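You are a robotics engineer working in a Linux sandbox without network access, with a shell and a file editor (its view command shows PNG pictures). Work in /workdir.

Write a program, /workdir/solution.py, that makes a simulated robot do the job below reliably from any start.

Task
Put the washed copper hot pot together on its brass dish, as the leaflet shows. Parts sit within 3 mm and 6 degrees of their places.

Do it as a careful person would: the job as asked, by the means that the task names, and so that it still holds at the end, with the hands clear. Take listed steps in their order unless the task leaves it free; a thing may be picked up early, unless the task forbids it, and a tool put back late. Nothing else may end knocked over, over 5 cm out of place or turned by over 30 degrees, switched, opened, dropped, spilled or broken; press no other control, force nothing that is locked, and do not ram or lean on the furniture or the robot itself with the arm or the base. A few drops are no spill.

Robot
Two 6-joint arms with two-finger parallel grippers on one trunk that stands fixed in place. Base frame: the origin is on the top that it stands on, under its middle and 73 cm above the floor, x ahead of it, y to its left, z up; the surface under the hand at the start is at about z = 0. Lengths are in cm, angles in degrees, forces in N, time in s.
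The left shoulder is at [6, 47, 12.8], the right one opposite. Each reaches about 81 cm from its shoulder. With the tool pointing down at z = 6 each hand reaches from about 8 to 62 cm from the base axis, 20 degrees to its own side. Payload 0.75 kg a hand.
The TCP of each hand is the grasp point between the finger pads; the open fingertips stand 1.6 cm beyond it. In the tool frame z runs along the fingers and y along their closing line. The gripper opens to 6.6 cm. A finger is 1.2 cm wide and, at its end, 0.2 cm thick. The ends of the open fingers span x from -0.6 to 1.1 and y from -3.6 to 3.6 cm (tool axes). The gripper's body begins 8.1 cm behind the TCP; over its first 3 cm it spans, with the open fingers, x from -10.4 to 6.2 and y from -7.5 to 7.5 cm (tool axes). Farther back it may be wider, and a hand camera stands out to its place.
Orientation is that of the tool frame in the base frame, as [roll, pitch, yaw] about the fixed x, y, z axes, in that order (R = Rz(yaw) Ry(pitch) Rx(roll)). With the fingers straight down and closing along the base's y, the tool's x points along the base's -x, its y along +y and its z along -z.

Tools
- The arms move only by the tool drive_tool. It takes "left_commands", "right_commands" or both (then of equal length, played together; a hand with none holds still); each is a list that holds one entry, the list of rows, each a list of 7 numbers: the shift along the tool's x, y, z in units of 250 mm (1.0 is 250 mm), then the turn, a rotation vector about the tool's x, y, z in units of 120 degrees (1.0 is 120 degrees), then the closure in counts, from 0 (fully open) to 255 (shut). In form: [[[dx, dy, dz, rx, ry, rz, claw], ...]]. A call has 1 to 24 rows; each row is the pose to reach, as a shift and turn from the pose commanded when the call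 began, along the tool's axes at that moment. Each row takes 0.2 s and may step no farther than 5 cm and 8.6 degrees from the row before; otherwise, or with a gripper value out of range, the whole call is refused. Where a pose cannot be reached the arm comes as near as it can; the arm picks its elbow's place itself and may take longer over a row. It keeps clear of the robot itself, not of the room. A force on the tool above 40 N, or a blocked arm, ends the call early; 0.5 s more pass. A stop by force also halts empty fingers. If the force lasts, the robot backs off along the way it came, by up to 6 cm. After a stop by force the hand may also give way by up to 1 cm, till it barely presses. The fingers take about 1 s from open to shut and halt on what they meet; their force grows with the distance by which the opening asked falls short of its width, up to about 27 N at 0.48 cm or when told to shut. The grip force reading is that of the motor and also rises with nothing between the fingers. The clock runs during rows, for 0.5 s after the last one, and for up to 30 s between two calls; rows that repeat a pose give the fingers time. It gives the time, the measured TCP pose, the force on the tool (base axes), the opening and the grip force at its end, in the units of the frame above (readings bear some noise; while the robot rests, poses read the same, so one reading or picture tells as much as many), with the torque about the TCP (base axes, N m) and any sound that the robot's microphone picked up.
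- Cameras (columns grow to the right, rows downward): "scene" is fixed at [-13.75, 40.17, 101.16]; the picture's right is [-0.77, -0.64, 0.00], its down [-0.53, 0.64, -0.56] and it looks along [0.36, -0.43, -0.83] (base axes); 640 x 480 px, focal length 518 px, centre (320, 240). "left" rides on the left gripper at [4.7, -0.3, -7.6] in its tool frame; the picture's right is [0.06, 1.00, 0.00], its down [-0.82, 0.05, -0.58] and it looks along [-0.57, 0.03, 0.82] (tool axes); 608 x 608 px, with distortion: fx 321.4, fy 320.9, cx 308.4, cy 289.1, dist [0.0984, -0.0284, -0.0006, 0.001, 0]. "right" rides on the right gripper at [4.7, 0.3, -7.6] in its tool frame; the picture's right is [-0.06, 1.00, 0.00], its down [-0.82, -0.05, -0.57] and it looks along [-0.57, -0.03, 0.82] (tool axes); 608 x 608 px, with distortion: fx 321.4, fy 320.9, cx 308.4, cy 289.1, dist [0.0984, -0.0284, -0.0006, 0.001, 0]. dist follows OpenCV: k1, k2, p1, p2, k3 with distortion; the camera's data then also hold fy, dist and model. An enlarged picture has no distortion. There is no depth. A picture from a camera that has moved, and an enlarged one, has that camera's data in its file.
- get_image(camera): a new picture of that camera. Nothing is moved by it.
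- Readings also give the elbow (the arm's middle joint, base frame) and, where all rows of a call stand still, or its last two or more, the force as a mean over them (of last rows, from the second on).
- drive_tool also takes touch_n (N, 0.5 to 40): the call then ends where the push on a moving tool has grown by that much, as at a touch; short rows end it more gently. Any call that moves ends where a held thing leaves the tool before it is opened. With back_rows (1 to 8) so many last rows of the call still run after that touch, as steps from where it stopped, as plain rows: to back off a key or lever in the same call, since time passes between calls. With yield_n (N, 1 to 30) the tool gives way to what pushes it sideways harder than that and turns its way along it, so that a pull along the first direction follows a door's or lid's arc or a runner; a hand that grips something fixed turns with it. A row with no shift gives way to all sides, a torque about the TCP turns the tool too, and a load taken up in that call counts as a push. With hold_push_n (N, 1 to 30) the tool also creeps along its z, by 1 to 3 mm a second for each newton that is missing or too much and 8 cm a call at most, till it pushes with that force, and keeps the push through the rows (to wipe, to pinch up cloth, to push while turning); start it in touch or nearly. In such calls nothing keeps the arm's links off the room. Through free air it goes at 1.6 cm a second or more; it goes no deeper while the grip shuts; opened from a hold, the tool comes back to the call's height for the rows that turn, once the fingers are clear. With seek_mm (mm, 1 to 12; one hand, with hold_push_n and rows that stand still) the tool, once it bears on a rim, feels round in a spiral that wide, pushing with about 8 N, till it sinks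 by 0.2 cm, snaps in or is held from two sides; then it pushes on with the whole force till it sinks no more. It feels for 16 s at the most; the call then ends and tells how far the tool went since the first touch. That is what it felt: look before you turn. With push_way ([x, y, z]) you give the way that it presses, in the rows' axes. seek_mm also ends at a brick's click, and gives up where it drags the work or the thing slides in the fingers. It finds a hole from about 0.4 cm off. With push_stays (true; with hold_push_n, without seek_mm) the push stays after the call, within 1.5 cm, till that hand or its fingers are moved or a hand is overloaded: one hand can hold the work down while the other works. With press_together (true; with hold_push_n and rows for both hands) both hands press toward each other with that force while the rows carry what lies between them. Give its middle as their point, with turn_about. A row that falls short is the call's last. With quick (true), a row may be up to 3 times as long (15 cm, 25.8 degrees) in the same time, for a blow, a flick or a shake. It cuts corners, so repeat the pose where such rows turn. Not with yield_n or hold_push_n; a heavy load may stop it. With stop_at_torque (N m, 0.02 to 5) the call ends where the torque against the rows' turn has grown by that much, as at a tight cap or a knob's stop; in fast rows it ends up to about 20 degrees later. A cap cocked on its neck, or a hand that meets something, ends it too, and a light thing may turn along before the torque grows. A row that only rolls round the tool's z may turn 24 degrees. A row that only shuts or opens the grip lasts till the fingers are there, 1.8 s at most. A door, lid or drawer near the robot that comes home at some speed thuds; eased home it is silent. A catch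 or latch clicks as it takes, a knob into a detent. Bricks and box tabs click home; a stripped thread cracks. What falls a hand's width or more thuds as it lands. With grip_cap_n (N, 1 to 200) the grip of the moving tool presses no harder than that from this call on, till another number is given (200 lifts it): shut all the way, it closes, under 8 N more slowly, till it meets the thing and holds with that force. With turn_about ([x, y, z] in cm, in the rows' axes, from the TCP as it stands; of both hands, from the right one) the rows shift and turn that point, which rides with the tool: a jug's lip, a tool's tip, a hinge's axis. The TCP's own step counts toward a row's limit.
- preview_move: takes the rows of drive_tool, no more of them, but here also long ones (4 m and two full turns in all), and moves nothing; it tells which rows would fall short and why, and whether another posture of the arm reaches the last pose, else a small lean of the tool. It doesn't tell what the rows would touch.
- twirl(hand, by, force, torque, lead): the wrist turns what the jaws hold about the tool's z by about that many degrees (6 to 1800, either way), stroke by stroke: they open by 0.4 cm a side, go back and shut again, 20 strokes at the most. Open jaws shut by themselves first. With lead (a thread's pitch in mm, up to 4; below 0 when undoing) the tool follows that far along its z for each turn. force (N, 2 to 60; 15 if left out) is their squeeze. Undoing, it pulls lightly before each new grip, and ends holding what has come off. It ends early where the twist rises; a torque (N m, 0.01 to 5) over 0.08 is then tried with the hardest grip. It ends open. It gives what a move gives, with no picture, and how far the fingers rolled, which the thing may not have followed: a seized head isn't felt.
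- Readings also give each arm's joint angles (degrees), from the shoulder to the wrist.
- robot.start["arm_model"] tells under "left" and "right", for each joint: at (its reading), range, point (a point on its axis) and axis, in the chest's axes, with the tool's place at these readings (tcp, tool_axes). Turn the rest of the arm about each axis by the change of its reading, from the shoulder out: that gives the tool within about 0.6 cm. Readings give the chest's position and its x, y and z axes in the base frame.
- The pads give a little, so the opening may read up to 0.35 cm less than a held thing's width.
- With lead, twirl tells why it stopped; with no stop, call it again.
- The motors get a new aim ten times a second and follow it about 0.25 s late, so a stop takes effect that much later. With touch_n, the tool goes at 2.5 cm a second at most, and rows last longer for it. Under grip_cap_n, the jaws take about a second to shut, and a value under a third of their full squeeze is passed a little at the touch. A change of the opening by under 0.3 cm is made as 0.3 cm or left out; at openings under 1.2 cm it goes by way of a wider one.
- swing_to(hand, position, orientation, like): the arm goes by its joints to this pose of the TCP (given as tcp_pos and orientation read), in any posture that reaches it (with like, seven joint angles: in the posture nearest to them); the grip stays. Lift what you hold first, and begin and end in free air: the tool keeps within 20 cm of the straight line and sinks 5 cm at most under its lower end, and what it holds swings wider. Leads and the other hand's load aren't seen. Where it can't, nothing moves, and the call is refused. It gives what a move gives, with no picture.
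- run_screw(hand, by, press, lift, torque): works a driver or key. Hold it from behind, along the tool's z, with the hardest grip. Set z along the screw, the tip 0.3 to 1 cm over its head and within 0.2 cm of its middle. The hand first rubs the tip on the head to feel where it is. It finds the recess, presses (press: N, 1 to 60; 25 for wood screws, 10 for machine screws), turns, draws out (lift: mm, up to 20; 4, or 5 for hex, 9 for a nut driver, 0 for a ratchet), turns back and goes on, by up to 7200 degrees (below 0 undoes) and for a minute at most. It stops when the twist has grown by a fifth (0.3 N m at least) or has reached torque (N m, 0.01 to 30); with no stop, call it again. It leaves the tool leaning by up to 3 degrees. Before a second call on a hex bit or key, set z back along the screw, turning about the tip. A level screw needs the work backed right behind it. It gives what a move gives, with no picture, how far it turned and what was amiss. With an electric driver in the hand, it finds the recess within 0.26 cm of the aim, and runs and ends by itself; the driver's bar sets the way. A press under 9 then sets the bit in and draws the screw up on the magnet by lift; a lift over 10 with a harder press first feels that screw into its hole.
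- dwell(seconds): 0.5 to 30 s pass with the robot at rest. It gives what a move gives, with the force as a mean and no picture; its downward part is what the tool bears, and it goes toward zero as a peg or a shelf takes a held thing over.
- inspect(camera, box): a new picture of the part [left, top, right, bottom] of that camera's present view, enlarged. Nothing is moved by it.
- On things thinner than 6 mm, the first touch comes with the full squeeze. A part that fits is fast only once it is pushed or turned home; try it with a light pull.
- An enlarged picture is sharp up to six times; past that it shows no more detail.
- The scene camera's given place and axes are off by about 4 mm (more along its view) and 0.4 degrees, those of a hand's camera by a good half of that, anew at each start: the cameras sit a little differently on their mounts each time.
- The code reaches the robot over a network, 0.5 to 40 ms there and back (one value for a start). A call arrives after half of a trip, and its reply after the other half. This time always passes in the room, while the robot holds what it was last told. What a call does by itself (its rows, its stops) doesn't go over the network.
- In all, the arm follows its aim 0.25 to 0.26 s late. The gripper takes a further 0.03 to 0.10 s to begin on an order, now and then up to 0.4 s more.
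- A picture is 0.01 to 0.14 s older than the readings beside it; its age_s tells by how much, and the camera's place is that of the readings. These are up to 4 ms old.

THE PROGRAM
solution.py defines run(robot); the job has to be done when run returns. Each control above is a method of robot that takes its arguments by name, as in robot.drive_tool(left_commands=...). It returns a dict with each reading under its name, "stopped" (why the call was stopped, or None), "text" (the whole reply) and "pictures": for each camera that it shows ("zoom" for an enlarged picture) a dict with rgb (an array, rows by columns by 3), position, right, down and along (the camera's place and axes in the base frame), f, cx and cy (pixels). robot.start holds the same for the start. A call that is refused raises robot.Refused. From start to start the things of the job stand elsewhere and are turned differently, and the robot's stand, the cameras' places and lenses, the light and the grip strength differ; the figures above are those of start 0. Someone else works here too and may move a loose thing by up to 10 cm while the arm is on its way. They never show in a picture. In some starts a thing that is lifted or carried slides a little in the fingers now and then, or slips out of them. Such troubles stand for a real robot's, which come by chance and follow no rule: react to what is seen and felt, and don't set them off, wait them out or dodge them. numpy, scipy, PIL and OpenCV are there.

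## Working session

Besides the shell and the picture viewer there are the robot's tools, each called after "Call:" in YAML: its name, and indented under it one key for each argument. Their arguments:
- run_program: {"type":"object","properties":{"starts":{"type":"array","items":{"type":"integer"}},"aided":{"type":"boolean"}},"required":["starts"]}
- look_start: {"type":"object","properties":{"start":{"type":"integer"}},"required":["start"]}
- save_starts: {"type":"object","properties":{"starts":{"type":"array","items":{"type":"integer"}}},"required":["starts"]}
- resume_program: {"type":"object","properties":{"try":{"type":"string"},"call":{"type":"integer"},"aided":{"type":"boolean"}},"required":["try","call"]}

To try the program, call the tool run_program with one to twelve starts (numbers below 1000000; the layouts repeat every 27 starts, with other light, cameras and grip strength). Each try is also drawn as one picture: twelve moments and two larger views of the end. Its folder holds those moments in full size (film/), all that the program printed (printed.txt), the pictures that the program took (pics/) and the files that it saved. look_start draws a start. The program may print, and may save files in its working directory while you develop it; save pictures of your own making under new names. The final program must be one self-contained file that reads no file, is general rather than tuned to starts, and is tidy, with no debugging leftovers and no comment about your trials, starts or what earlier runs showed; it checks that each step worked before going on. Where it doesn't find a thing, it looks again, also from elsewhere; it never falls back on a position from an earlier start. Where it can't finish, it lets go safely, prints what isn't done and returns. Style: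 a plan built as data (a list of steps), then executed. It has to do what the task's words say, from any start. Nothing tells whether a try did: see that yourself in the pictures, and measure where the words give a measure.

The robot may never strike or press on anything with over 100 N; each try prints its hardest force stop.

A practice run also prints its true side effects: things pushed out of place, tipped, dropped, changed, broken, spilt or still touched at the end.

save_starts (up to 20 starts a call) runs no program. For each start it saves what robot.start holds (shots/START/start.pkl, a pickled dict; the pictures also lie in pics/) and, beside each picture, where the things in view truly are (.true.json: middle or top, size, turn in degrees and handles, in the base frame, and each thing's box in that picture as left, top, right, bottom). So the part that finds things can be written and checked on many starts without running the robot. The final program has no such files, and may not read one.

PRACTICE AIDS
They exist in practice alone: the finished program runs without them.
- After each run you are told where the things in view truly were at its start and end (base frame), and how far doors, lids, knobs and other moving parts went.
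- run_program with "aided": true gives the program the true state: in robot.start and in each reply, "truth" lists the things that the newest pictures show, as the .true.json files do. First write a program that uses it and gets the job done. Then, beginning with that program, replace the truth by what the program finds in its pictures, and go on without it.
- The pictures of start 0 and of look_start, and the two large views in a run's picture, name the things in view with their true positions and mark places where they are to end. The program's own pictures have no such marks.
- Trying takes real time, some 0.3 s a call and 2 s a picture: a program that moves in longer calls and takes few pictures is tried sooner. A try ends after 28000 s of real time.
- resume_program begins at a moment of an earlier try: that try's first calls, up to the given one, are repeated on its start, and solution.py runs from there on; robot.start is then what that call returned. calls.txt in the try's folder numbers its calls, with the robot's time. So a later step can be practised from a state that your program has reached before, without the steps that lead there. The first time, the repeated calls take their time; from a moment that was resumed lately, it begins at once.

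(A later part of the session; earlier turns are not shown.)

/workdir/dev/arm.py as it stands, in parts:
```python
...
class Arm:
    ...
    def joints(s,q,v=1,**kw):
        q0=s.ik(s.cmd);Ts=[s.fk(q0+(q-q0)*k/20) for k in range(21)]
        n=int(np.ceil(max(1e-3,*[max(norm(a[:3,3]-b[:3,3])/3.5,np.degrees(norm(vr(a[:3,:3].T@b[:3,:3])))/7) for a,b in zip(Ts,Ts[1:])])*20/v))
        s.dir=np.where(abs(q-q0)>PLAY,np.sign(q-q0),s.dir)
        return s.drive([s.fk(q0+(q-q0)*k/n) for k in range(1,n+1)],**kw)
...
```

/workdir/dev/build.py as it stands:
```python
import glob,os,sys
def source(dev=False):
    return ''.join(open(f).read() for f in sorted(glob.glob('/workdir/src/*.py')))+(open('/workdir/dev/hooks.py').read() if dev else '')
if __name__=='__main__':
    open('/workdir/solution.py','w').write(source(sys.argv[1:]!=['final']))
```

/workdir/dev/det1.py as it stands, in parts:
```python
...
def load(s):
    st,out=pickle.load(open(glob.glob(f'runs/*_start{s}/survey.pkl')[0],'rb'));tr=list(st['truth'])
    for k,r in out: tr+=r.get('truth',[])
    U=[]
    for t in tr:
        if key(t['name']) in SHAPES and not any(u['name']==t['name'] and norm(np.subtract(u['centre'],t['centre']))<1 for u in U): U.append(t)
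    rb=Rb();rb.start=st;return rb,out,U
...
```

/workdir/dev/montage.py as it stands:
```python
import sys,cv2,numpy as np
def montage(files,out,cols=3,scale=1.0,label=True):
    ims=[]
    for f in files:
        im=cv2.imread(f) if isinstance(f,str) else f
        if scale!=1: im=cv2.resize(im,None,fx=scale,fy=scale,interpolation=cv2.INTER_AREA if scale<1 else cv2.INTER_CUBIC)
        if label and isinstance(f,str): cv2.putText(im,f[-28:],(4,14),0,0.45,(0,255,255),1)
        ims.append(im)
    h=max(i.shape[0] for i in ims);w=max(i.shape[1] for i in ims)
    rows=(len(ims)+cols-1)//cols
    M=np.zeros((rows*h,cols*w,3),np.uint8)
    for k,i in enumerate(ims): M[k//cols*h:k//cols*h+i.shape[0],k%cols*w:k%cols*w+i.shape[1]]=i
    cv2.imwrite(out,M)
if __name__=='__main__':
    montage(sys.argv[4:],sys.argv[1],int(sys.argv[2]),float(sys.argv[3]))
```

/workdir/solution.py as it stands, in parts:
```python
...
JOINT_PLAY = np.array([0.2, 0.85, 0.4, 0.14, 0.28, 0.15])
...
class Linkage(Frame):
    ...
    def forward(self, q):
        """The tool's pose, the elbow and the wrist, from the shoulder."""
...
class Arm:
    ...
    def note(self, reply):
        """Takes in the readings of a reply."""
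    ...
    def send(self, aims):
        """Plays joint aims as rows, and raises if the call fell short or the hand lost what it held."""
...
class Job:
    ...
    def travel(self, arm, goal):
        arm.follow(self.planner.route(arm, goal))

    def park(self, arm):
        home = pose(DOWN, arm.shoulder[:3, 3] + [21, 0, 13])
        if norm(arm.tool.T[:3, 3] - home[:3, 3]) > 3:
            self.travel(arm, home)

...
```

View /workdir/runs/015_start3/film.png

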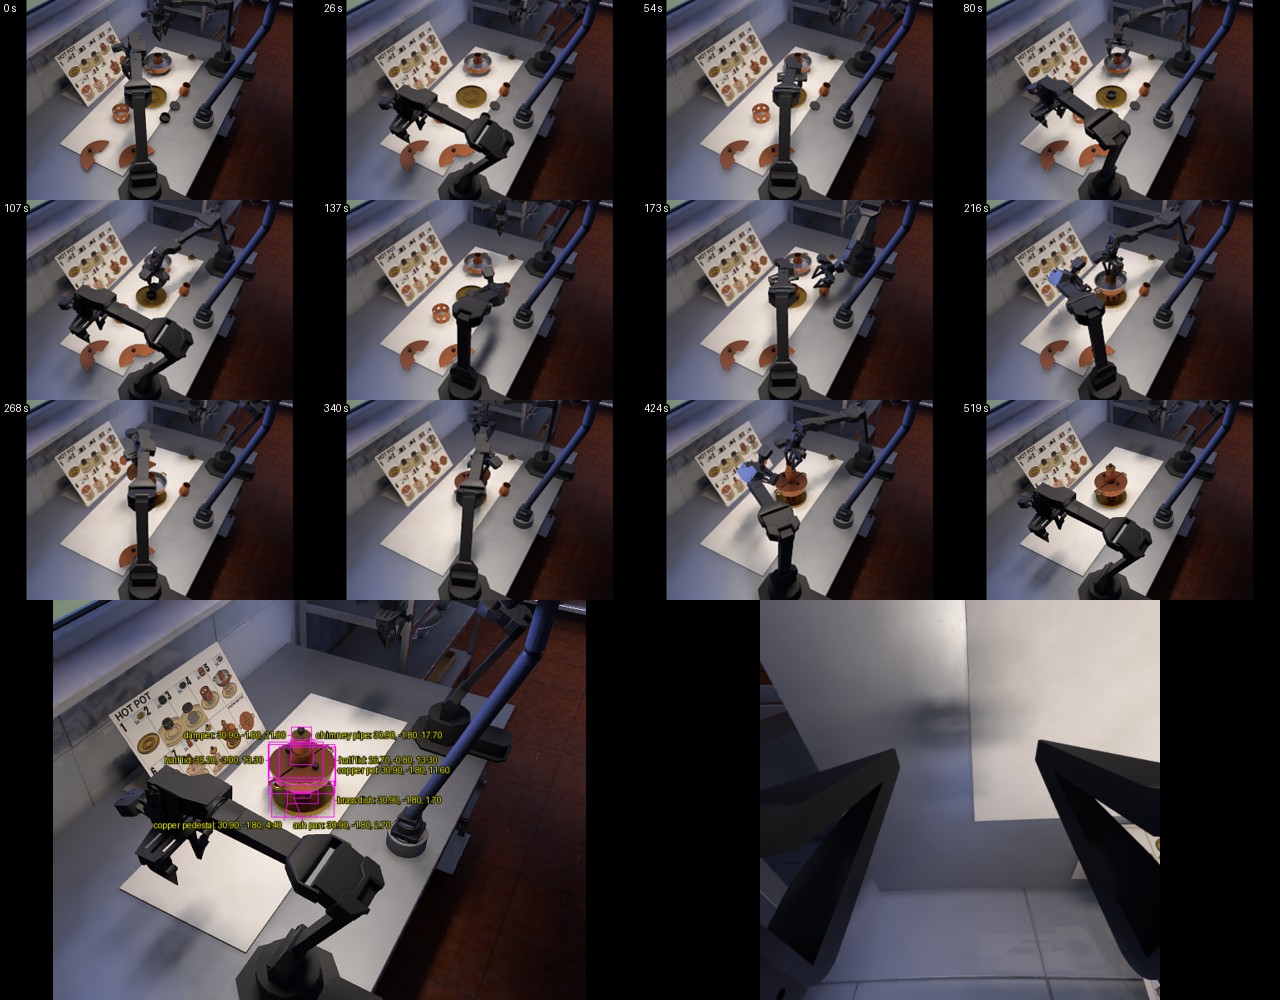

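```bash
cd /workdir && grep -v "fit .* OK\|route\|grip 6.6" runs/015_start3/log.txt | cut -c1-130 | sed -n '45,200p'; tail -32 runs/015_start5/log.txt | head -16 | cut -c1-160
```

```text
[122]   settle 1 calls, off [-0.01  0.05 -0.16] 0.7 lag [ 0.29  0.24 -0.54 -0.55  0.12  0.2 ]
[123]   settle 1 calls, off [ 0.05 -0.04  0.28] 0.2 lag [ 0.26  0.37  0.3  -0.5  -0.41  0.07]
[124]   settle 1 calls, off [ 0.   -0.05  0.  ] 0.1 lag [-0.01  0.31  0.39 -0.45 -0.37  0.03]
[126]   watch 2 rel [ 0.02 -0.1   1.27] tilt 0.1 yaw -59.9 sd [0.03 0.03 0.03] misfit [0.11 1.28]
[134]   settle 8 calls, off [ 0.03 -0.05  0.14] 0.1 lag [-0.16 -1.05 -0.48  0.05 -0.17  0.09]
[139]   lower 5 calls, off [-0.02  0.02 -0.03] lag [ 0.22  0.41 -0.16 -0.43  0.18  0.15] play [0.07 0.58 0.25 0.11 0.12 0.06]
[141]   watch 2 rel [0.   0.01 0.02] tilt 0.2 yaw -60.0 sd [0.03 0.03 0.03] misfit [0.01 0.04]
[141]   release
[142]   grip 2.0 -> 1.95
[148]   watch 2 rel [0.02 0.11 0.02] tilt 0.9 yaw -60.0 sd [0.03 0.03 0.03] misfit [0.12 0.08]
[148] PICK pot right lean -10 [ 39.98 -26.08   0.81] tilt 0 q [ 28.  19.  95.   8.  58. -49.] t 179.5
[152]    fit r grate BAD 0.00/0 step [0. 0. 0.] [0. 0. 0.] chi 0.0 sd 0.18
[152]    fit r pan BAD 0.00/0 step [0. 0. 0.] [0. 0. 0.] chi 0.0 sd 0.19
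[154]   settle 2 calls, off [-0.02 -0.01 -0.07] 0.3 lag [-0.01  0.37  0.46 -0.24 -0.34 -0.02]
[155]   settle 0 calls, off [-0.06  0.02 -0.05] 0.5 lag [-0.01  0.37  0.46 -0.24 -0.34 -0.02]
[160]   lower 5 calls, off [-0.04 -0.02 -0.17] lag [-0.05  0.32  0.42  0.03 -0.27 -0.04] play [0.06 0.58 0.29 0.07 0.16 0.04]
[160]   settle 0 calls, off [-0.04 -0.02 -0.17] 0.2 lag [-0.05  0.32  0.42  0.03 -0.27 -0.04]
[161]   grip 0 -> 4.58
[162] PLACE pot right
[168]    fit r pedestal BAD 0.00/0 step [0. 0. 0.] [0. 0. 0.] chi 0.0 sd 0.18
[168]    fit r dish BAD 0.00/0 step [0. 0. 0.] [0. 0. 0.] chi 0.0 sd 0.17
[168]   watch 1 rel [0.29 0.39 3.33] tilt 1.2 yaw -45.8 sd [0.06 0.09 0.05] misfit [0.49 3.55]
[169]   settle 1 calls, off [-0.05 -0.05 -0.28] 0.3 lag [-0.17 -0.01 -1.2   0.46  0.22 -0.36]
[171]   settle 2 calls, off [ 0.09 -0.02 -0.21] 0.3 lag [-0.06 -1.6   0.14  0.69 -0.48 -0.03]
[179]   settle 8 calls, off [0.03 0.09 0.03] 0.5 lag [-0.19 -2.13  0.01  0.62 -0.03 -0.24]
[181]    fit r pedestal BAD 0.00/0 step [0. 0. 0.] [0. 0. 0.] chi 0.0 sd 0.12
[181]    fit r dish BAD 0.00/0 step [0. 0. 0.] [0. 0. 0.] chi 0.0 sd 0.11
[181]   watch 1 rel [-0.19  0.08  1.47] tilt 0.6 yaw -45.4 sd [0.05 0.08 0.05] misfit [0.21 1.57]
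[187]   settle 6 calls, off [ 0.03 -0.01 -0.06] 0.3 lag [-0.17 -0.82 -0.53  0.59  0.42  0.11]
[189]    fit r pedestal BAD 0.00/0 step [0. 0. 0.] [0. 0. 0.] chi 0.0 sd 0.11
[189]    fit r dish BAD 0.00/0 step [0. 0. 0.] [0. 0. 0.] chi 0.0 sd 0.10
[189]   watch 1 rel [0.02 0.03 1.19] tilt 0.1 yaw -44.9 sd [0.05 0.07 0.04] misfit [0.04 1.22]
[189]   settle 0 calls, off [ 0.05 -0.01 -0.06] 0.4 lag [-0.17 -0.82 -0.53  0.59  0.42  0.11]
[195]   lower 6 calls, off [-0.   -0.   -0.04] lag [-0.28 -0.66 -0.1   0.76 -0.29 -0.24] play [0.06 0.63 0.2  0.04 0.14 0.03]
[197]    fit r pedestal BAD 0.00/0 step [0. 0. 0.] [0. 0. 0.] chi 0.0 sd 0.10
[197]    fit r dish BAD 0.00/0 step [0. 0. 0.] [0. 0. 0.] chi 0.0 sd 0.09
[197]   watch 1 rel [-0.05  0.09  0.  ] tilt 0.2 yaw -45.1 sd [0.04 0.07 0.04] misfit [0.11 0.03]
[197]   release
[204]    fit r pedestal BAD 0.41/16 step [0.09 0.12 0.05] [ 0.1 -0.1  0. ] chi 1.0 sd 0.16
[204]    fit r dish BAD 0.00/0 step [0. 0. 0.] [0. 0. 0.] chi 0.0 sd 0.15
[204]   watch 1 rel [-0.06  0.1   0.  ] tilt 0.2 yaw -45.1 sd [0.04 0.07 0.04] misfit [0.12 0.04]
[204] PICK lid 1 left lean -20 [31.82 41.65  0.62] tilt 2 q [ -8.   4. 128.  -3.  28.   1.] t 234.5
[211]   settle 2 calls, off [0.05 0.07 0.  ] 0.4 lag [-0.29 -0.52 -0.33  1.96  0.3  -1.44]
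[213]   grip 3.4 -> 3.39
[214]   settle 1 calls, off [-0.08 -0.07 -0.19] 0.8 lag [-0.31  0.39 -0.76  2.19  0.51 -1.92]
[218]   lower 4 calls, off [ 0.01  0.01 -0.03] lag [-0.21  0.28 -0.04  2.97  0.02 -2.54] play [0.06 0.49 0.23 0.14 0.08 0.04]
[218]   settle 0 calls, off [ 0.01  0.01 -0.03] 0.2 lag [-0.21  0.28 -0.04  2.97  0.02 -2.54]
[219]   grip 0 -> 1.7
[220] PLACE lid 1 left
[225]    fit r pedestal BAD 0.00/0 step [0. 0. 0.] [0. 0. 0.] chi 0.0 sd 0.10
[226]    fit l pedestal BAD 0.00/0 step [0. 0. 0.] [0. 0. 0.] chi 0.0 sd 0.11
[226]    fit l dish BAD 0.00/0 step [0. 0. 0.] [0. 0. 0.] chi 0.0 sd 0.10
[226]   watch 2 rel [-0.39  1.5   6.05] tilt 3.2 yaw 0.3 sd [0.07 0.06 0.05] misfit [1.58 6.53]
[227]   settle 1 calls, off [ 0.06  0.12 -0.23] 0.6 lag [ 0.3   4.23 -8.49 -0.45  4.24  0.6 ]
[229]   settle 2 calls, off [-0.    0.1  -0.15] 0.4 lag [ 0.08 -1.4   0.35 -0.2  -0.38  0.09]
[231]   settle 2 calls, off [ 0.01  0.03 -0.03] 0.2 lag [ 0.02 -1.51  0.46 -0.25 -0.41  0.02]
[232]    fit r pedestal BAD 0.00/0 step [0. 0. 0.] [0. 0. 0.] chi 0.0 sd 0.10
[233]    fit l pedestal BAD 0.23/15 step [ 0.04 -0.    0.02] [-0.  -0.1  0. ] chi 0.6 sd 0.08
[233]    fit l dish BAD 0.00/0 step [0. 0. 0.] [0. 0. 0.] chi 0.0 sd 0.07
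[233]   watch 2 rel [-0.2   0.04  1.18] tilt 0.2 yaw -0.3 sd [0.05 0.04 0.04] misfit [0.23 1.2 ]
[237]   settle 4 calls, off [ 0.02 -0.02 -0.14] 0.2 lag [ 0.16 -0.76  0.38 -0.38 -0.38  0.55]
[238]    fit r pedestal BAD 0.00/0 step [0. 0. 0.] [0. 0. 0.] chi 0.0 sd 0.10
[239]    fit l pedestal BAD 0.22/17 step [0.05 0.   0.02] [-0.  -0.1  0. ] chi 0.9 sd 0.08
[239]    fit l dish BAD 0.00/0 step [0. 0. 0.] [0. 0. 0.] chi 0.0 sd 0.07
[239]   watch 2 rel [-0.04  0.1   1.17] tilt 0.1 yaw 0.1 sd [0.05 0.04 0.04] misfit [0.11 1.18]
[247]   settle 8 calls, off [-0.04  0.14 -0.05] 0.4 lag [-0.14 -0.69 -0.51  0.1   0.05 -0.04]
[250]   lower 3 calls, off [ 0.01 -0.02  0.01] lag [-0.08 -1.49  0.47 -0.45 -0.38  0.52] play [0.05 0.49 0.14 0.12 0.07 0.03]
[251]    fit r pedestal BAD 0.00/0 step [0. 0. 0.] [0. 0. 0.] chi 0.0 sd 0.10
[251]    fit r dish BAD 0.39/23 step [ 0. -0.  0.] [0. 0. 0.] chi 0.1 sd 0.07
[252]    fit l pedestal BAD 0.23/15 step [0.04 0.   0.02] [-0.  -0.1  0. ] chi 0.7 sd 0.07
[252]    fit l dish BAD 0.00/0 step [0. 0. 0.] [0. 0. 0.] chi 0.0 sd 0.07
[252]   watch 2 rel [-0.    0.04  0.05] tilt 0.3 yaw 0.4 sd [0.06 0.04 0.04] misfit [0.08 0.09]
[252]   release
[253]   grip 3.4 -> 3.39
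[258]    fit r pedestal BAD 0.00/0 step [0. 0. 0.] [0. 0. 0.] chi 0.0 sd 0.10
[258]    fit r dish BAD 0.40/23 step [ 0. -0.  0.] [0. 0. 0.] chi 0.1 sd 0.07
[259]    fit l pedestal BAD 0.28/17 step [ 0.06 -0.    0.03] [-0.  -0.2  0. ] chi 1.0 sd 0.09
[259]    fit l dish BAD 0.00/0 step [0. 0. 0.] [0. 0. 0.] chi 0.0 sd 0.08
[259]   watch 2 rel [-0.01  0.04 -0.09] tilt 0.3 yaw 0.7 sd [0.05 0.04 0.04] misfit [0.09 0.14]
[259] PICK lid 2 left lean 0 [15.76 35.56  0.6 ] tilt 4 q [-44.  -2. 134.  -4.  51. -15.] t 296.0
[263]    fit l pedestal BAD 0.00/0 step [0. 0. 0.] [0. 0. 0.] chi 0.0 sd 0.17
[263]    fit l grate BAD 0.00/0 step [0. 0. 0.] [0. 0. 0.] chi 0.0 sd 0.22
[263]    fit l pan BAD 0.00/0 step [0. 0. 0.] [0. 0. 0.] chi 0.0 sd 0.23
[264]   settle 1 calls, off [-0.02 -0.01 -0.19] 0.4 lag [ 0.01  0.68 -0.27  0.17  0.76 -0.46]
[266]   grip 3.4 -> 3.39
[267]   settle 1 calls, off [-0.02 -0.03  0.19] 0.3 lag [-0.18  0.04 -0.35  0.37  0.78 -0.34]
[271]   lower 4 calls, off [ 0.13 -0.01  0.02] lag [ 0.04  0.74 -0.03  0.03  0.37 -0.32] play [0.04 0.38 0.27 0.07 0.17 0.03]
[272]   settle 1 calls, off [-0.06  0.07 -0.05] 0.4 lag [-0.3  -0.   -0.16  0.33  0.49 -0.43]
[273]   grip 0 -> 1.7
[274] PLACE lid 2 left
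[281]    fit r pedestal BAD 0.00/0 step [0. 0. 0.] [0. 0. 0.] chi 0.0 sd 0.10
[281]    fit r dish BAD 0.00/0 step [0. 0. 0.] [0. 0. 0.] chi 0.0 sd 0.08
[282]    fit l pedestal BAD 0.00/0 step [0. 0. 0.] [0. 0. 0.] chi 0.0 sd 0.11
[282]    fit l dish BAD 0.00/0 step [0. 0. 0.] [0. 0. 0.] chi 0.0 sd 0.10
[282]   watch 2 rel [-0.09  1.7   5.74] tilt 0.8 yaw -0.9 sd [0.06 0.06 0.05] misfit [1.77 5.85]
[283]   settle 1 calls, off [-0.07 -0.01  0.23] 0.5 lag [ 0.38 -1.03 -0.28 -0.8   0.16 -0.11]
[284]   settle 1 calls, off [0.03 0.02 0.1 ] 0.5 lag [ 0.3  -0.12  0.11 -0.73  0.03  0.33]
[292]   settle 8 calls, off [-0.03  0.08 -0.05] 0.4 lag [ 0.09  0.22 -1.58 -0.43  0.98  0.11]
[293]    fit r pedestal BAD 0.00/0 step [0. 0. 0.] [0. 0. 0.] chi 0.0 sd 0.09
[293]    fit r dish BAD 0.00/0 step [0. 0. 0.] [0. 0. 0.] chi 0.0 sd 0.07
[294]    fit l pedestal BAD 0.00/0 step [0. 0. 0.] [0. 0. 0.] chi 0.0 sd 0.09
[294]    fit l dish BAD 0.00/0 step [0. 0. 0.] [0. 0. 0.] chi 0.0 sd 0.08
[294]   watch 2 rel [0.05 0.1  1.16] tilt 0.3 yaw 0.9 sd [0.04 0.04 0.04] misfit [0.17 1.21]
[302]   settle 8 calls, off [ 0.08 -0.04 -0.01] 0.1 lag [ 0.05  0.39 -0.08 -0.71  0.15  0.3 ]
[307]   lower 5 calls, off [-0.12 -0.08  0.47] lag [ 0.76  0.81  0.67 -0.28 -0.45  0.3 ] play [0.07 0.36 0.12 0.08 0.06 0.11]
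[308]    fit r pedestal BAD 0.00/0 step [0. 0. 0.] [0. 0. 0.] chi 0.0 sd 0.09
[308]    fit r dish BAD 0.00/0 step [0. 0. 0.] [0. 0. 0.] chi 0.0 sd 0.07
[309]    fit l pedestal BAD 0.00/0 step [0. 0. 0.] [0. 0. 0.] chi 0.0 sd 0.08
[309]    fit l dish BAD 0.00/0 step [0. 0. 0.] [0. 0. 0.] chi 0.0 sd 0.07
[309]   watch 2 rel [-0.13  0.11  0.57] tilt 1.5 yaw 0.3 sd [0.04 0.04 0.04] misfit [0.19 0.79]
[311]   lower 2 calls, off [ 0.02 -0.   -0.18] lag [ 0.79  1.05 -0.07 -0.06 -0.06  0.34] play [0.07 0.36 0.18 0.06 0.1  0.11]
[312]    fit r pedestal BAD 0.00/0 step [0. 0. 0.] [0. 0. 0.] chi 0.0 sd 0.09
[312]    fit r dish BAD 0.00/0 step [0. 0. 0.] [0. 0. 0.] chi 0.0 sd 0.07
[313]    fit l pedestal BAD 0.00/0 step [0. 0. 0.] [0. 0. 0.] chi 0.0 sd 0.08
[313]    fit l dish BAD 0.00/0 step [0. 0. 0.] [0. 0. 0.] chi 0.0 sd 0.07
[313]   watch 2 rel [ 0.04  0.02 -0.13] tilt 0.2 yaw 1.2 sd [0.04 0.04 0.04] misfit [0.13 0.17]
[313]   release
[314]   grip 3.4 -> 3.39
[319]    fit r pedestal BAD 0.00/0 step [0. 0. 0.] [0. 0. 0.] chi 0.0 sd 0.09
[319]    fit r dish BAD 0.00/0 step [0. 0. 0.] [0. 0. 0.] chi 0.0 sd 0.07
[320]    fit l pedestal BAD 0.00/0 step [0. 0. 0.] [0. 0. 0.] chi 0.0 sd 0.09
[320]    fit l dish BAD 0.00/0 step [0. 0. 0.] [0. 0. 0.] chi 0.0 sd 0.08
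[320]   watch 2 rel [-0.02 -0.06 -0.13] tilt 0.3 yaw 1.6 sd [0.04 0.04 0.04] misfit [0.19 0.18]
[320] PICK pipe right lean -20 [ 17.28 -13.58   0.81] tilt 13 q [ 70.  13. 111.   9.  46. -79.] t 367.7
[326]   settle 1 calls, off [ 0.09 -0.02  0.05] 0.3 lag [-0.12  0.48  0.24  0.98 -0.05 -0.29]
[327]   settle 0 calls, off [ 0.05 -0.01  0.09] 0.2 lag [-0.12  0.48  0.24  0.98 -0.05 -0.29]
[332]   lower 5 calls, off [-0.1   0.02 -0.03] lag [-0.27  0.52 -0.05  1.08  0.4  -0.89] play [0.06 0.53 0.17 0.04 0.1  0.03]
[332]   settle 0 calls, off [-0.1   0.02 -0.03] 0.2 lag [-0.27  0.52 -0.05  1.08  0.4  -0.89]
[333]   grip 0 -> 4.29
[334] PLACE pipe right
[340]    fit l pedestal BAD 0.00/0 step [0. 0. 0.] [0. 0. 0.] chi 0.0 sd 0.14
[341]    fit r pedestal BAD 0.28/19 step [-0.04 -0.06 -0.03] [-0.1  0.1 -0. ] chi 0.6 sd 0.14
[341]    fit r dish BAD 0.00/0 step [0. 0. 0.] [0. 0. 0.] chi 0.0 sd 0.12
[341]   watch 2 rel [-0.53  0.15  4.04] tilt 1.9 yaw -105.0 sd [0.05 0.07 0.05] misfit [0.55 4.13]
[343]   settle 2 calls, off [ 0.06 -0.    0.07] 0.2 lag [-0.14  0.38 -1.14  0.58  0.53 -0.07]
[345]   settle 2 calls, off [-0.05  0.03 -0.02] 0.1 lag [-0.11 -1.43  0.13  0.55 -0.17 -0.07]
[353]   settle 8 calls, off [-0.06 -0.08 -0.21] 0.4 lag [-0.12  0.52 -0.5   0.33  0.52 -0.06]
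[354]    fit l pedestal BAD 0.00/0 step [0. 0. 0.] [0. 0. 0.] chi 0.0 sd 0.13
[355]    fit r pot BAD 0.51/17 step [-0.02 -0.06  0.  ] [-0. -0. -0.] chi 0.5 sd 0.13
[355]    fit r pedestal BAD 0.00/0 step [0. 0. 0.] [0. 0. 0.] chi 0.0 sd 0.16
[355]    fit r dish BAD 0.00/0 step [0. 0. 0.] [0. 0. 0.] chi 0.0 sd 0.15
[355]   watch 1 rel [-0.11 -0.06  2.47] tilt 0.6 yaw -105.0 sd [0.05 0.12 0.06] misfit [0.12 2.49]
[359]   settle 4 calls, off [-0.02 -0.03  0.14] 0.3 lag [-0.16 -0.02 -1.02  0.57  0.38 -0.06]
[360]    fit l pedestal BAD 0.00/0 step [0. 0. 0.] [0. 0. 0.] chi 0.0 sd 0.12
[361]    fit r pot BAD 0.60/17 step [0.04 0.15 0.03] [-0.  0.  0.] chi 1.2 sd 0.12
[361]    fit r pedestal BAD 0.00/0 step [0. 0. 0.] [0. 0. 0.] chi 0.0 sd 0.15
[361]    fit r dish BAD 0.00/0 step [0. 0. 0.] [0. 0. 0.] chi 0.0 sd 0.14
[361]   watch 1 rel [-0.01  0.01  2.92] tilt 0.4 yaw -104.9 sd [0.05 0.12 0.05] misfit [0.02 2.93]
[368]   settle 7 calls, off [-0.01  0.02  0.  ] 0.4 lag [-0.1   0.02 -0.4   0.76 -0.41 -0.07]
[377]   lower 9 calls, off [ 0.02 -0.01  0.15] lag [-0.19  0.2  -0.93  0.5   0.65 -0.03] play [0.04 0.51 0.29 0.03 0.12 0.07]
[378]    fit l pedestal BAD 0.00/0 step [0. 0. 0.] [0. 0. 0.] chi 0.0 sd 0.12
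[379]    fit r pot BAD 0.28/14 step [-0.07  0.07  0.02] [-0. -0.  0.] chi 0.9 sd 0.12
[379]    fit r pedestal BAD 0.00/0 step [0. 0. 0.] [0. 0. 0.] chi 0.0 sd 0.15
[379]    fit r dish BAD 0.00/0 step [0. 0. 0.] [0. 0. 0.] chi 0.0 sd 0.14
[379]   watch 1 rel [-0.1   0.02  0.13] tilt 0.3 yaw -104.9 sd [0.05 0.12 0.06] misfit [0.11 0.14]
[379]   release
[51]   watch 2 rel [-0.02 -0.01 -0.04] tilt 0.1 yaw 150.4 sd [0.03 0.03 0.03] misfit [0.02 0.04]
[51]   release
[52]   grip 6.6 -> 6.61
[56]   grip 6.6 -> 6.61
[57]    fit r dish OK  0.50/723 step [-0.02 -0.02  0.02] [-0.1 -0.1  0. ] chi 0.5 sd 0.06
[57]    fit r pan OK  0.53/302 step [ 0.1   0.06 -0.03] [-0.1  0.1 -0. ] chi 0.5 sd 0.21
[58]    fit l dish OK  0.49/604 step [ 0.01 -0.04  0.03] [ 0.1  0.2 -0. ] chi 0.7 sd 0.10
[58]    fit l pan OK  0.43/483 step [-0.03 -0.05 -0.07] [ 0.  -0.4  0. ] chi 1.3 sd 0.11
[58]   watch 2 rel [-0.02 -0.01 -0.03] tilt 0.2 yaw 150.4 sd [0.03 0.03 0.03] misfit [0.02 0.04]
[58] PICK grate right lean -30 [ 15.24 -29.81   0.43] tilt 12 q [102.   9. 139. -42.  60. 152.] t 71.3
[58]   route left 21 to [26.98 46.99 25.8 ] zmax 25.8 q [ -0. -16. 100.   1.  98.   4.]
[60]   route right 16 to [ 14.62 -29.77  14.  ] zmax 14.0 q [102. -11. 128. -36.  84. 132.]
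[62]    fit r pot OK  0.70/175 step [-0.28 -0.08 -0.15] [-0.1 -0.1 -0.2] chi 0.9 sd 0.43
[62]    fit r pipe OK  0.59/470 step [-0.25  0.22  0.31] [-2.7 -1.2 -0. ] chi 3.3 sd 0.30
[62] TROUBLE in pick the grate is not where it was
[62] Traceback (most recent call last):
```

```bash
cd /workdir && cat > dev/jl.py <<'E'
import pickle,sys,numpy as np
np.set_printoptions(precision=2,suppress=True,linewidth=200,floatmode='fixed',sign=' ')
J=pickle.load(open(sys.argv[1]+'/joints.pkl','rb'));a,b=map(int,sys.argv[2:4])
for r in J:
    if a<=r['call']<=b: print(r['call'],'want',(r['g']-r['q0'])[:5],'daim',(r['a']-r['a0'])[:5],'got',(r['q']-r['q0'])[:5],'lag',(r['a']-r['q'])[:5])
E
python3 dev/jl.py runs/015_start3 124 139;  python3 dev/jl.py runs/015_start3 285 311; python3 dev/montage.py dev/m1.png 3 .7 runs/015_start5/v/0062* runs/015_start3/v/0308* runs/015_start3/v/0309* runs/015_start3/v/0354* runs/015_start3/v/0355* runs/015_start3/v/0180*
```

```text
124 want [-0.05  0.61  1.43  0.09 -1.89] daim [-0.29  0.61  1.43  0.00 -1.89] got [-0.02  0.67  1.34 -0.05 -1.92] lag [-0.01  0.31  0.39 -0.45 -0.37]
127 want [ 0.12 -0.07  0.46 -0.17 -0.35] daim [ 0.36  0.00  0.46 -0.17 -0.35] got [ 0.13 -0.00  0.57 -0.35 -0.47] lag [ 0.22  0.31  0.28 -0.26 -0.25]
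128 want [-0.01 -0.06 -0.11  0.19  0.13] daim [ 0.00  0.00 -0.74  0.43  0.48] got [ 0.04  0.06  0.06  0.30 -0.02] lag [ 0.19  0.25 -0.52 -0.14  0.26]
129 want [-0.05 -0.12 -0.17 -0.11  0.15] daim [-0.29 -1.27 -0.17 -0.29  0.15] got [-0.12 -0.09  0.04  0.01  0.18] lag [ 0.01 -0.92 -0.73 -0.45  0.22]
130 want [ 0.06 -0.02 -0.22 -0.12 -0.03] daim [ 0.30  0.00 -0.22 -0.12  0.00] got [-0.07  0.08 -0.38 -0.00  0.29] lag [ 0.38 -1.01 -0.57 -0.56 -0.07]
131 want [ 0.13 -0.10  0.16 -0.11 -0.32] daim [ 0.13 -0.10  0.79 -0.11 -0.67] got [ 0.04 -0.10  0.28 -0.03 -0.72] lag [ 0.47 -1.01 -0.06 -0.65 -0.02]
132 want [ 0.08 -0.00 -0.13 -0.08  0.40] daim [ 0.08  0.00 -0.68  0.00  0.64] got [ 0.27  0.02 -0.03 -0.05  0.11] lag [ 0.28 -1.03 -0.71 -0.60  0.51]
133 want [-0.19 -0.02 -0.10 -0.03  0.29] daim [-0.42  0.00 -0.10  0.00  0.29] got [-0.04 -0.04 -0.02 -0.33  0.46] lag [-0.10 -0.99 -0.79 -0.27  0.34]
134 want [-0.15  0.02 -0.08  0.30 -0.17] daim [-0.15  0.00 -0.08  0.48 -0.42] got [-0.09  0.05 -0.40  0.17  0.10] lag [-0.16 -1.05 -0.48  0.05 -0.17]
135 want [-0.06  0.06  0.49  0.14 -0.53] daim [-0.06  0.00  1.04  0.14 -0.53] got [-0.23 -0.02  0.54  0.24 -0.56] lag [ 0.01 -1.03  0.02 -0.05 -0.15]
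136 want [ 0.17  0.22  0.21 -0.09 -0.38] daim [ 0.40  1.37  0.21  0.00 -0.38] got [ 0.30 -0.00  0.40  0.07 -0.67] lag [ 0.12  0.34 -0.16 -0.13  0.15]
137 want [-0.14  0.32 -0.00 -0.15  0.01] daim [-0.32  0.32  0.00 -0.37  0.00] got [-0.19  0.16  0.02 -0.05  0.01] lag [-0.01  0.50 -0.18 -0.44  0.14]
138 want [ 0.05  0.25  0.15 -0.09 -0.25] daim [ 0.20  0.25  0.15  0.00 -0.25] got [ 0.00  0.21  0.14 -0.00 -0.34] lag [ 0.19  0.54 -0.17 -0.44  0.23]
139 want [ 0.05  0.18  0.26 -0.08 -0.30] daim [ 0.05  0.18  0.26  0.00 -0.30] got [ 0.02  0.31  0.25 -0.01 -0.25] lag [ 0.22  0.41 -0.16 -0.43  0.18]
285 want [ 0.37  0.94  0.50  0.11 -1.16] daim [ 0.37  0.94  0.50  0.25 -1.16] got [ 0.43  0.36  0.63  0.03 -1.21] lag [ 0.23  0.45 -0.02 -0.51  0.07]
286 want [-0.06  0.58 -0.13  0.08  0.05] daim [-0.19  0.58 -0.60  0.00  0.00] got [-0.06  0.77 -0.10 -0.02 -0.04] lag [ 0.10  0.26 -0.52 -0.49  0.11]
287 want [ 0.00 -0.19 -0.04  0.10  0.09] daim [ 0.00 -0.92  0.00  0.10  0.00] got [ 0.00  0.05 -0.52  0.10  0.25] lag [ 0.10 -0.72 -0.01 -0.49 -0.14]
288 want [-0.00 -0.24  0.47  0.00 -0.15] daim [ 0.00 -0.24  0.94  0.00 -0.15] got [-0.00 -0.01  1.28 -0.02 -0.63] lag [ 0.10 -0.95 -0.35 -0.46  0.34]
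289 want [-0.00 -0.23 -0.81  0.03  0.48] daim [ 0.00 -0.23 -1.15  0.00  0.73] got [-0.00 -0.14 -0.42 -0.06  0.50] lag [ 0.11 -1.04 -1.09 -0.40  0.57]
290 want [ 0.00 -0.09 -0.40  0.09 -0.02] daim [ 0.00 -0.09 -0.40  0.00  0.00] got [ 0.01 -0.01 -1.32  0.02  0.67] lag [ 0.10 -1.12 -0.16 -0.42 -0.10]
291 want [ 0.00 -0.08  0.92  0.07 -0.68] daim [ 0.00 -0.08  1.37  0.00 -0.92] got [-0.01 -0.33  1.76 -0.02 -1.29] lag [ 0.11 -0.87 -0.55 -0.41  0.27]
292 want [ 0.01  0.26 -0.84  0.10  0.61] daim [ 0.00  0.99 -1.17  0.00  0.79] got [ 0.02 -0.10 -0.13  0.02  0.07] lag [ 0.09  0.22 -1.58 -0.43  0.98]
295 want [ 0.09  0.15 -0.55 -0.26  0.53] daim [ 0.22  0.15 -0.55 -0.40  0.53] got [-0.00  0.02 -1.27 -0.19  1.07] lag [ 0.32  0.35 -0.87 -0.64  0.45]
296 want [ 0.10  0.12  0.72 -0.06 -0.54] daim [ 0.10  0.12  1.04  0.00 -0.72] got [ 0.29  0.05  0.15 -0.19 -0.42] lag [ 0.13  0.42  0.02 -0.45  0.15]
297 want [-0.19  0.07  0.57  0.13 -0.12] daim [-0.32  0.00  0.57  0.29 -0.12] got [-0.14 -0.04  0.96 -0.01 -0.33] lag [-0.05  0.46 -0.37 -0.16  0.35]
298 want [-0.05  0.11 -0.39  0.14  0.21] daim [-0.05  0.11 -0.89  0.14  0.41] got [-0.00  0.11 -0.69 -0.00  0.57] lag [-0.10  0.45 -0.57 -0.02  0.20]
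299 want [-0.04 -0.00  0.30  0.14 -0.36] daim [-0.04  0.00  0.67  0.14 -0.53] got [-0.21 -0.02  0.68  0.44 -0.73] lag [ 0.07  0.47 -0.59 -0.31  0.41]
300 want [ 0.17  0.01 -0.38 -0.29  0.37] daim [ 0.30  0.00 -0.65 -0.45  0.50] got [ 0.00  0.05 -0.76 -0.00  0.71] lag [ 0.37  0.42 -0.48 -0.76  0.20]
301 want [ 0.17 -0.04  0.38 -0.29 -0.35] daim [ 0.17  0.00  0.60 -0.29 -0.47] got [ 0.27  0.01  0.29 -0.34 -0.40] lag [ 0.27  0.42 -0.17 -0.71  0.13]
302 want [-0.10 -0.05  0.09  0.06  0.05] daim [-0.23  0.00  0.09  0.00  0.00] got [-0.00  0.02  0.00  0.00 -0.02] lag [ 0.05  0.39 -0.08 -0.71  0.15]
303 want [-0.05 -0.01  0.58  0.06 -0.48] daim [-0.05  0.00  0.58  0.00 -0.48] got [-0.07 -0.02  1.16 -0.10 -0.95] lag [ 0.06  0.41 -0.66 -0.61  0.62]
304 want [ 0.02 -0.02  0.61  0.16 -0.68] daim [ 0.00  0.00  0.61  0.31 -0.68] got [-0.01  0.08 -0.11 -0.16  0.17] lag [ 0.08  0.33  0.05 -0.13 -0.23]
305 want [ 0.03 -0.10  0.74  0.32 -0.88] daim [ 0.00 -0.83  0.74  0.32 -0.88] got [-0.16 -0.04  0.39  0.40 -0.67] lag [ 0.23 -0.46  0.41 -0.21 -0.44]
306 want [ 0.18 -0.07  0.69 -0.08 -0.54] daim [ 0.32  0.00  0.69  0.00 -0.54] got [-0.00 -0.16  0.29  0.02 -0.28] lag [ 0.55 -0.30  0.81 -0.24 -0.71]
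307 want [ 0.19  0.09  0.42 -0.10 -0.28] daim [ 0.19  0.82  0.42  0.00 -0.28] got [-0.02 -0.29  0.56  0.04 -0.54] lag [ 0.76  0.81  0.67 -0.28 -0.45]
310 want [ 0.30  1.31 -1.65 -0.41  1.73] daim [ 0.30  1.31 -1.89 -0.57  1.84] got [ 0.25  0.84 -1.27 -0.64  1.45] lag [ 0.81  1.28  0.05 -0.20 -0.06]
311 want [ 0.05  0.46 -0.21  0.24  0.12] daim [ 0.05  0.46 -0.21  0.35  0.00] got [ 0.08  0.70 -0.09  0.21 -0.00] lag [ 0.79  1.05 -0.07 -0.06 -0.06]
```

View /workdir/dev/m1.png

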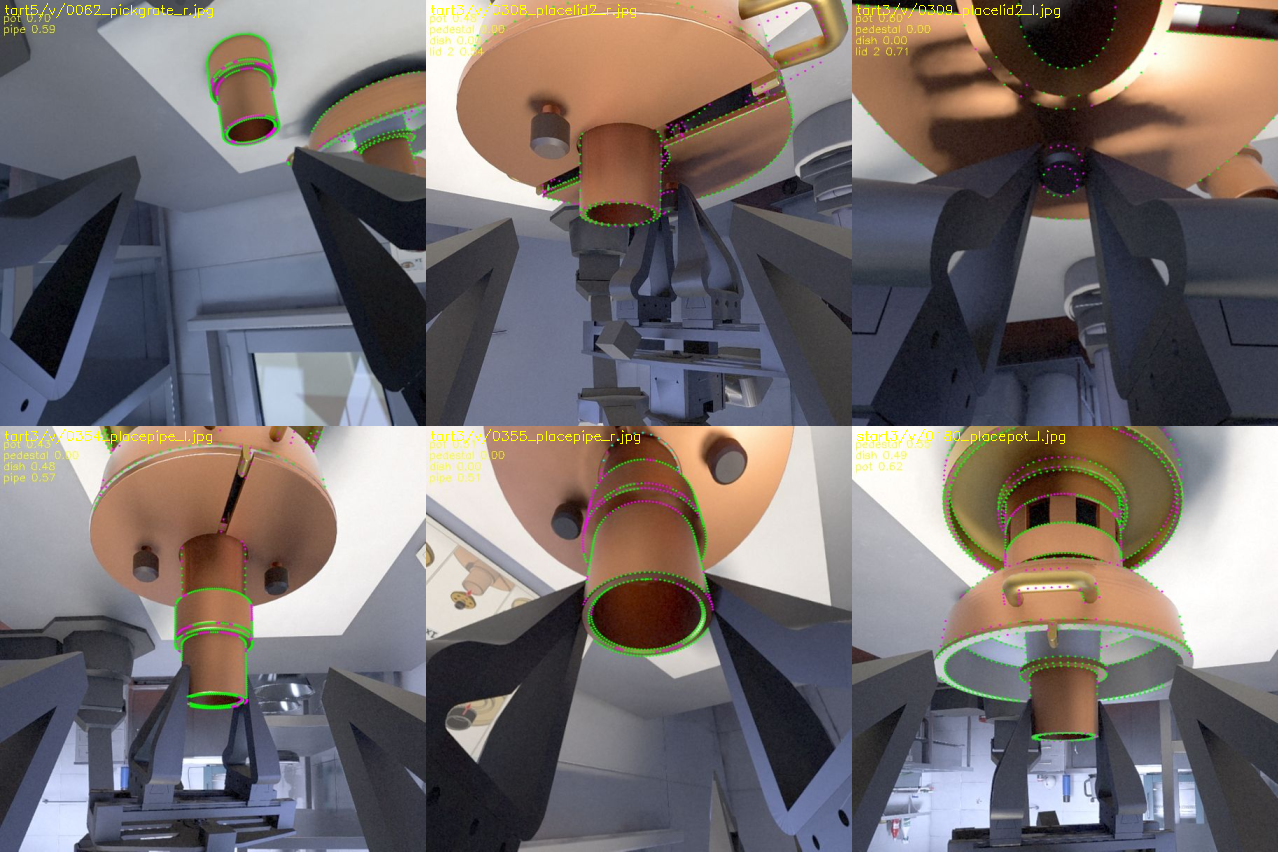

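```bash
cd /workdir && cat > dev/exp1.py <<'E'

import pickle
def run(robot):
    job = Job(robot); arm = job.arms[0]; rng = np.random.default_rng(1); out = []
    job.park(arm); job.park(job.arms[1])
    def rd(): return arm.joints.read.copy()
    for name, q in (('far', [-60, 45, 32, 0, 85, 0]), ('mid', [-55, 25, 65, 0, 80, 0])):
        q = np.array(q, float); job.travel(arm, arm.base.T @ arm.joints.forward(q)[0]); c = arm.aim.copy()
        for i in range(14):
            a = c + rng.normal(size=6) * [.4, 1, .8, .4, .5, .3]; q0 = rd(); arm.send(a[None]); r = [rd()]
            for _ in range(2): arm.note(robot.dwell(seconds=0.5)); r.append(rd())
            out.append((name, 'step', a, q0, r))
        for mode, amp in (('d1', [1.5, 1.5, 1.25, 1.25, 1, 1, .5, .5]), ('d2', [2.5, 2.5, 2, 2, 1.5, 1.5, 1, 1]), ('d3', [1.5, 1.45, 1.4, 1.3, 1.2, 1.1, 1, .9, .8, .7, .6, .4])):
            for i in range(14):
                a = c + rng.normal(size=6) * [.2, .4, .4, .2, .3, .2]; q0 = rd()
                arm.send(np.array([a + k * (-1) ** j * JOINT_PLAY * [1, 1, -1, 1, 1, 1] for j, k in enumerate(amp)] + [a])); r = [rd()]
                out.append((name, mode, a, q0, r))
    pickle.dump(out, open('exp.pkl', 'wb'))
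E
python3 dev/build.py final && cat dev/exp1.py >> solution.py
```

```text
(no output)
```

Call:
run_program:
  starts: [3]
  aided: true

```text
start 3: the program ran to its end; ended at 311 s after 174 calls; force stops 0; side effects: none; picture: runs/016_start3/film.png
truly, at the start (base frame, cm): brass dish middle [30.9, -1.8, 1.7], turned 0.0 degrees; ash pan middle [17.2, 8.5, 1.9], turned 18.0 degrees; charcoal grate middle [16.7, -1.9, 1.3], turned -104.0 degrees; copper pedestal middle [36.7, 17.9, 3.8], turned -57.0 degrees; copper pot middle [40.2, -26.2, 5.8], turned -90.0 degrees; half lid middle [36.6, 42.3, 2.3], turned -87.0 degrees; half lid middle [19.7, 33.3, 2.3], turned -122.0 degrees; chimney pipe middle [16.5, -13.9, 3.8], turned -125.0 degrees; damper middle [26.2, -45.6, 2.4], turned -42.0 degrees; white prep board middle [35.6, -0.7, 0.4], turned -90.0 degrees; hot pot leaflet middle [65.7, -1.2, 13.3], turned -92.0 degrees
truly, at the end (base frame, cm): brass dish middle [30.9, -1.8, 1.7], turned 0.0 degrees; ash pan middle [17.2, 8.5, 1.9], turned 18.0 degrees; charcoal grate middle [16.7, -1.9, 1.3], turned -104.0 degrees; copper pedestal middle [36.7, 17.9, 3.8], turned -57.0 degrees; copper pot middle [40.2, -26.2, 5.8], turned -90.0 degrees; half lid middle [36.6, 42.3, 2.3], turned -87.0 degrees; half lid middle [19.7, 33.3, 2.3], turned -122.0 degrees; chimney pipe middle [16.5, -13.9, 3.8], turned -125.0 degrees; damper middle [26.2, -45.6, 2.4], turned -42.0 degrees; white prep board middle [35.6, -0.7, 0.4], turned -90.0 degrees; hot pot leaflet middle [65.7, -1.2, 13.3], turned -92.0 degrees
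```

```bash
cd /workdir && cat > dev/an2.py <<'E'
import pickle,sys,glob,numpy as np
np.set_printoptions(precision=2,suppress=True,linewidth=200,floatmode='fixed',sign=' ')
O=pickle.load(open(sorted(glob.glob('runs/*/exp.pkl'))[-1],'rb'))
for n,m,a,q0,r in O:
    if m=='step' and len(sys.argv)>1: print(n,'err0',(a-q0)[:5],'lag',(a-r[0])[:5],'more',(r[1]-r[0])[:5],'more',abs(r[2]-r[1]).max().round(2))
for n,m in dict.fromkeys((o[0],o[1]) for o in O):
    L=np.array([o[2]-o[4][-1] for o in O if o[:2]==(n,m)]);print(n,m,'mean',L.mean(0),'sd',L.std(0))
E
python3 dev/an2.py 1
```

```text
far err0 [ 0.11  1.34 -0.19 -0.55  0.44] lag [ 0.06  0.79 -0.49 -0.16  0.40] more [ 0.00  0.22  0.06 -0.00  0.02] more 0.03
far err0 [-0.30  0.31 -0.50  0.48 -0.07] lag [-0.25  0.13 -0.06  0.25 -0.44] more [ 0.00 -0.07  0.12 -0.00 -0.15] more 0.39
far err0 [-0.17 -0.61 -0.53 -0.02 -0.33] lag [-0.19 -0.72  0.54 -0.01 -0.49] more [ 0.00  0.01 -0.03 -0.00  0.03] more 0.17
far err0 [-0.20 -0.74  0.81 -0.36  0.28] lag [-0.07 -0.72  0.14 -0.37  0.33] more [ 0.01 -0.05  0.08 -0.03 -0.04] more 0.17
far err0 [-0.84 -2.36  0.03 -0.40 -0.34] lag [ 0.08 -1.82  0.45 -0.39 -0.50] more [ 0.02 -0.28 -0.06 -0.00  0.04] more 0.19
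far err0 [ 1.98 -0.63  0.15  0.60 -0.16] lag [ 0.00 -0.69  0.30 -0.11 -0.15] more [-0.03  0.02 -0.03  0.11  0.01] more 0.03
far err0 [-1.01 -1.22  0.74 -0.99 -1.09] lag [ 0.19 -1.02 -0.21 -0.56  0.15] more [-0.04  0.02 -0.09 -0.02  0.07] more 0.04
far err0 [ 0.41 -0.34 -0.29 -0.55  0.68] lag [ 0.14 -0.37 -0.21 -0.05  0.33] more [ 0.00  0.01 -0.03  0.00  0.03] more 0.22
far err0 [ 0.40  1.60 -0.07 -0.42  0.84] lag [ 0.05  0.28  0.21 -0.12 -0.02] more [-0.01 -0.01  0.51 -0.00 -0.20] more 0.06
far err0 [ 0.17 -1.65  0.10  0.20 -0.76] lag [ 0.14 -1.00 -0.51  0.03  0.20] more [ 0.01 -0.13  0.19 -0.00 -0.16] more 0.05
far err0 [-0.20  0.48 -2.17 -0.40  1.02] lag [-0.01  0.46 -1.33 -0.46  0.71] more [-0.03 -0.07 -0.29  0.01  0.16] more 0.09
far err0 [ 0.10  0.98 -1.49  0.07  1.02] lag [ 0.08  0.80 -1.20  0.08  0.81] more [-0.04  0.36 -0.57  0.31  0.41] more 0.0
far err0 [-0.30  0.44  0.89  0.02 -0.39] lag [-0.11  0.34 -0.10  0.00  0.10] more [-0.03  0.04  0.06  0.01 -0.01] more 0.07
far err0 [ 0.20 -0.89  0.18 -0.29 -0.48] lag [ 0.14 -0.81 -0.74 -0.24  0.36] more [ 0.01  0.03 -0.13  0.03  0.10] more 0.09
mid err0 [ 0.21  1.03 -2.08  0.03 -0.27] lag [ 0.19  1.04 -1.21  0.05 -0.03] more [-0.00 -0.01  0.01  0.02 -0.10] more 0.06
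mid err0 [-0.53 -1.08  0.82  0.17  0.62] lag [ 0.07 -0.52 -0.29  0.03  0.57] more [-0.04 -0.07  0.08  0.01  0.09] more 0.11
mid err0 [ 0.42  0.96 -0.56 -0.92  0.86] lag [ 0.18  0.56 -0.48 -0.15  0.19] more [ 0.00  0.10 -0.06 -0.00  0.06] more 0.02
mid err0 [ 0.74 -0.77  0.25  0.10 -0.01] lag [ 0.26 -0.71 -0.25 -0.02  0.33] more [ 0.02 -0.10  0.14 -0.00 -0.13] more 0.03
mid err0 [ 0.17  0.77 -1.66  0.38  0.19] lag [ 0.13  0.78 -0.97  0.28  0.29] more [ 0.02  0.04 -0.08  0.10  0.04] more 0.05
mid err0 [ 0.15 -1.51  0.11  0.49  1.27] lag [ 0.12 -0.52 -0.47  0.14  0.86] more [-0.00 -0.03  0.05 -0.00  0.08] more 0.04
mid err0 [-0.38  2.11 -1.97 -0.64 -0.06] lag [ 0.22  0.83 -0.94 -0.48  0.28] more [ 0.01  0.09 -0.13 -0.00 -0.06] more 0.05
mid err0 [ 0.17 -0.08  0.42  0.61  0.06] lag [ 0.16 -0.12  0.24  0.50  0.07] more [-0.00 -0.03  0.20  0.10  0.04] more 0.04
mid err0 [ 0.06 -0.79 -0.17  0.25  0.35] lag [ 0.05 -0.58 -0.38  0.09  0.45] more [-0.00 -0.02 -0.02  0.02  0.03] more 0.03
mid err0 [ 0.69  0.42 -0.40 -0.49  0.03] lag [ 0.06  0.42 -0.44 -0.01  0.07] more [-0.01  0.03 -0.06  0.02  0.03] more 0.14
mid err0 [-0.13 -0.07 -1.10  0.37 -0.41] lag [-0.10 -0.14 -0.32  0.28 -0.53] more [ 0.01 -0.05  0.05 -0.00 -0.19] more 0.04
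mid err0 [-0.41  1.68 -0.94  0.21  0.81] lag [ 0.08  0.94 -0.86 -0.09  0.76] more [ 0.03  0.05  0.02 -0.13  0.04] more 0.04
mid err0 [ 0.70 -2.13 -1.38  0.12 -0.36] lag [ 0.01 -0.97 -0.18  0.14 -0.32] more [ 0.00 -0.23  0.02  0.00 -0.29] more 0.11
mid err0 [-0.94  1.39  2.24 -0.46  1.13] lag [-0.10  0.67 -0.01 -0.25  0.60] more [-0.01  0.05  0.18  0.00  0.07] more 0.07
far step mean [ 0.04 -0.30 -0.22 -0.21  0.13  0.01] sd [ 0.11  0.64  0.41  0.17  0.30  0.14]
far d1 mean [ 0.08 -0.31 -0.24 -0.18  0.08  0.09] sd [ 0.06  0.25  0.42  0.07  0.20  0.12]
far d2 mean [ 0.08 -0.28 -0.29 -0.15  0.07  0.08] sd [ 0.08  0.27  0.28  0.07  0.19  0.11]
far d3 mean [-0.00 -0.51  0.08 -0.12 -0.12  0.04] sd [ 0.05  0.20  0.41  0.06  0.27  0.12]
mid step mean [ 0.09  0.15 -0.51  0.02  0.29  0.11] sd [ 0.11  0.58  0.29  0.21  0.29  0.17]
mid d1 mean [ 0.04 -0.07 -0.44  0.08  0.28  0.01] sd [ 0.05  0.13  0.16  0.06  0.10  0.09]
mid d2 mean [-0.01  0.12 -0.50  0.11  0.31 -0.03] sd [ 0.10  0.15  0.12  0.09  0.11  0.13]
mid d3 mean [ 0.01 -0.01 -0.47  0.00  0.27 -0.02] sd [ 0.08  0.15  0.14  0.06  0.13  0.13]
```

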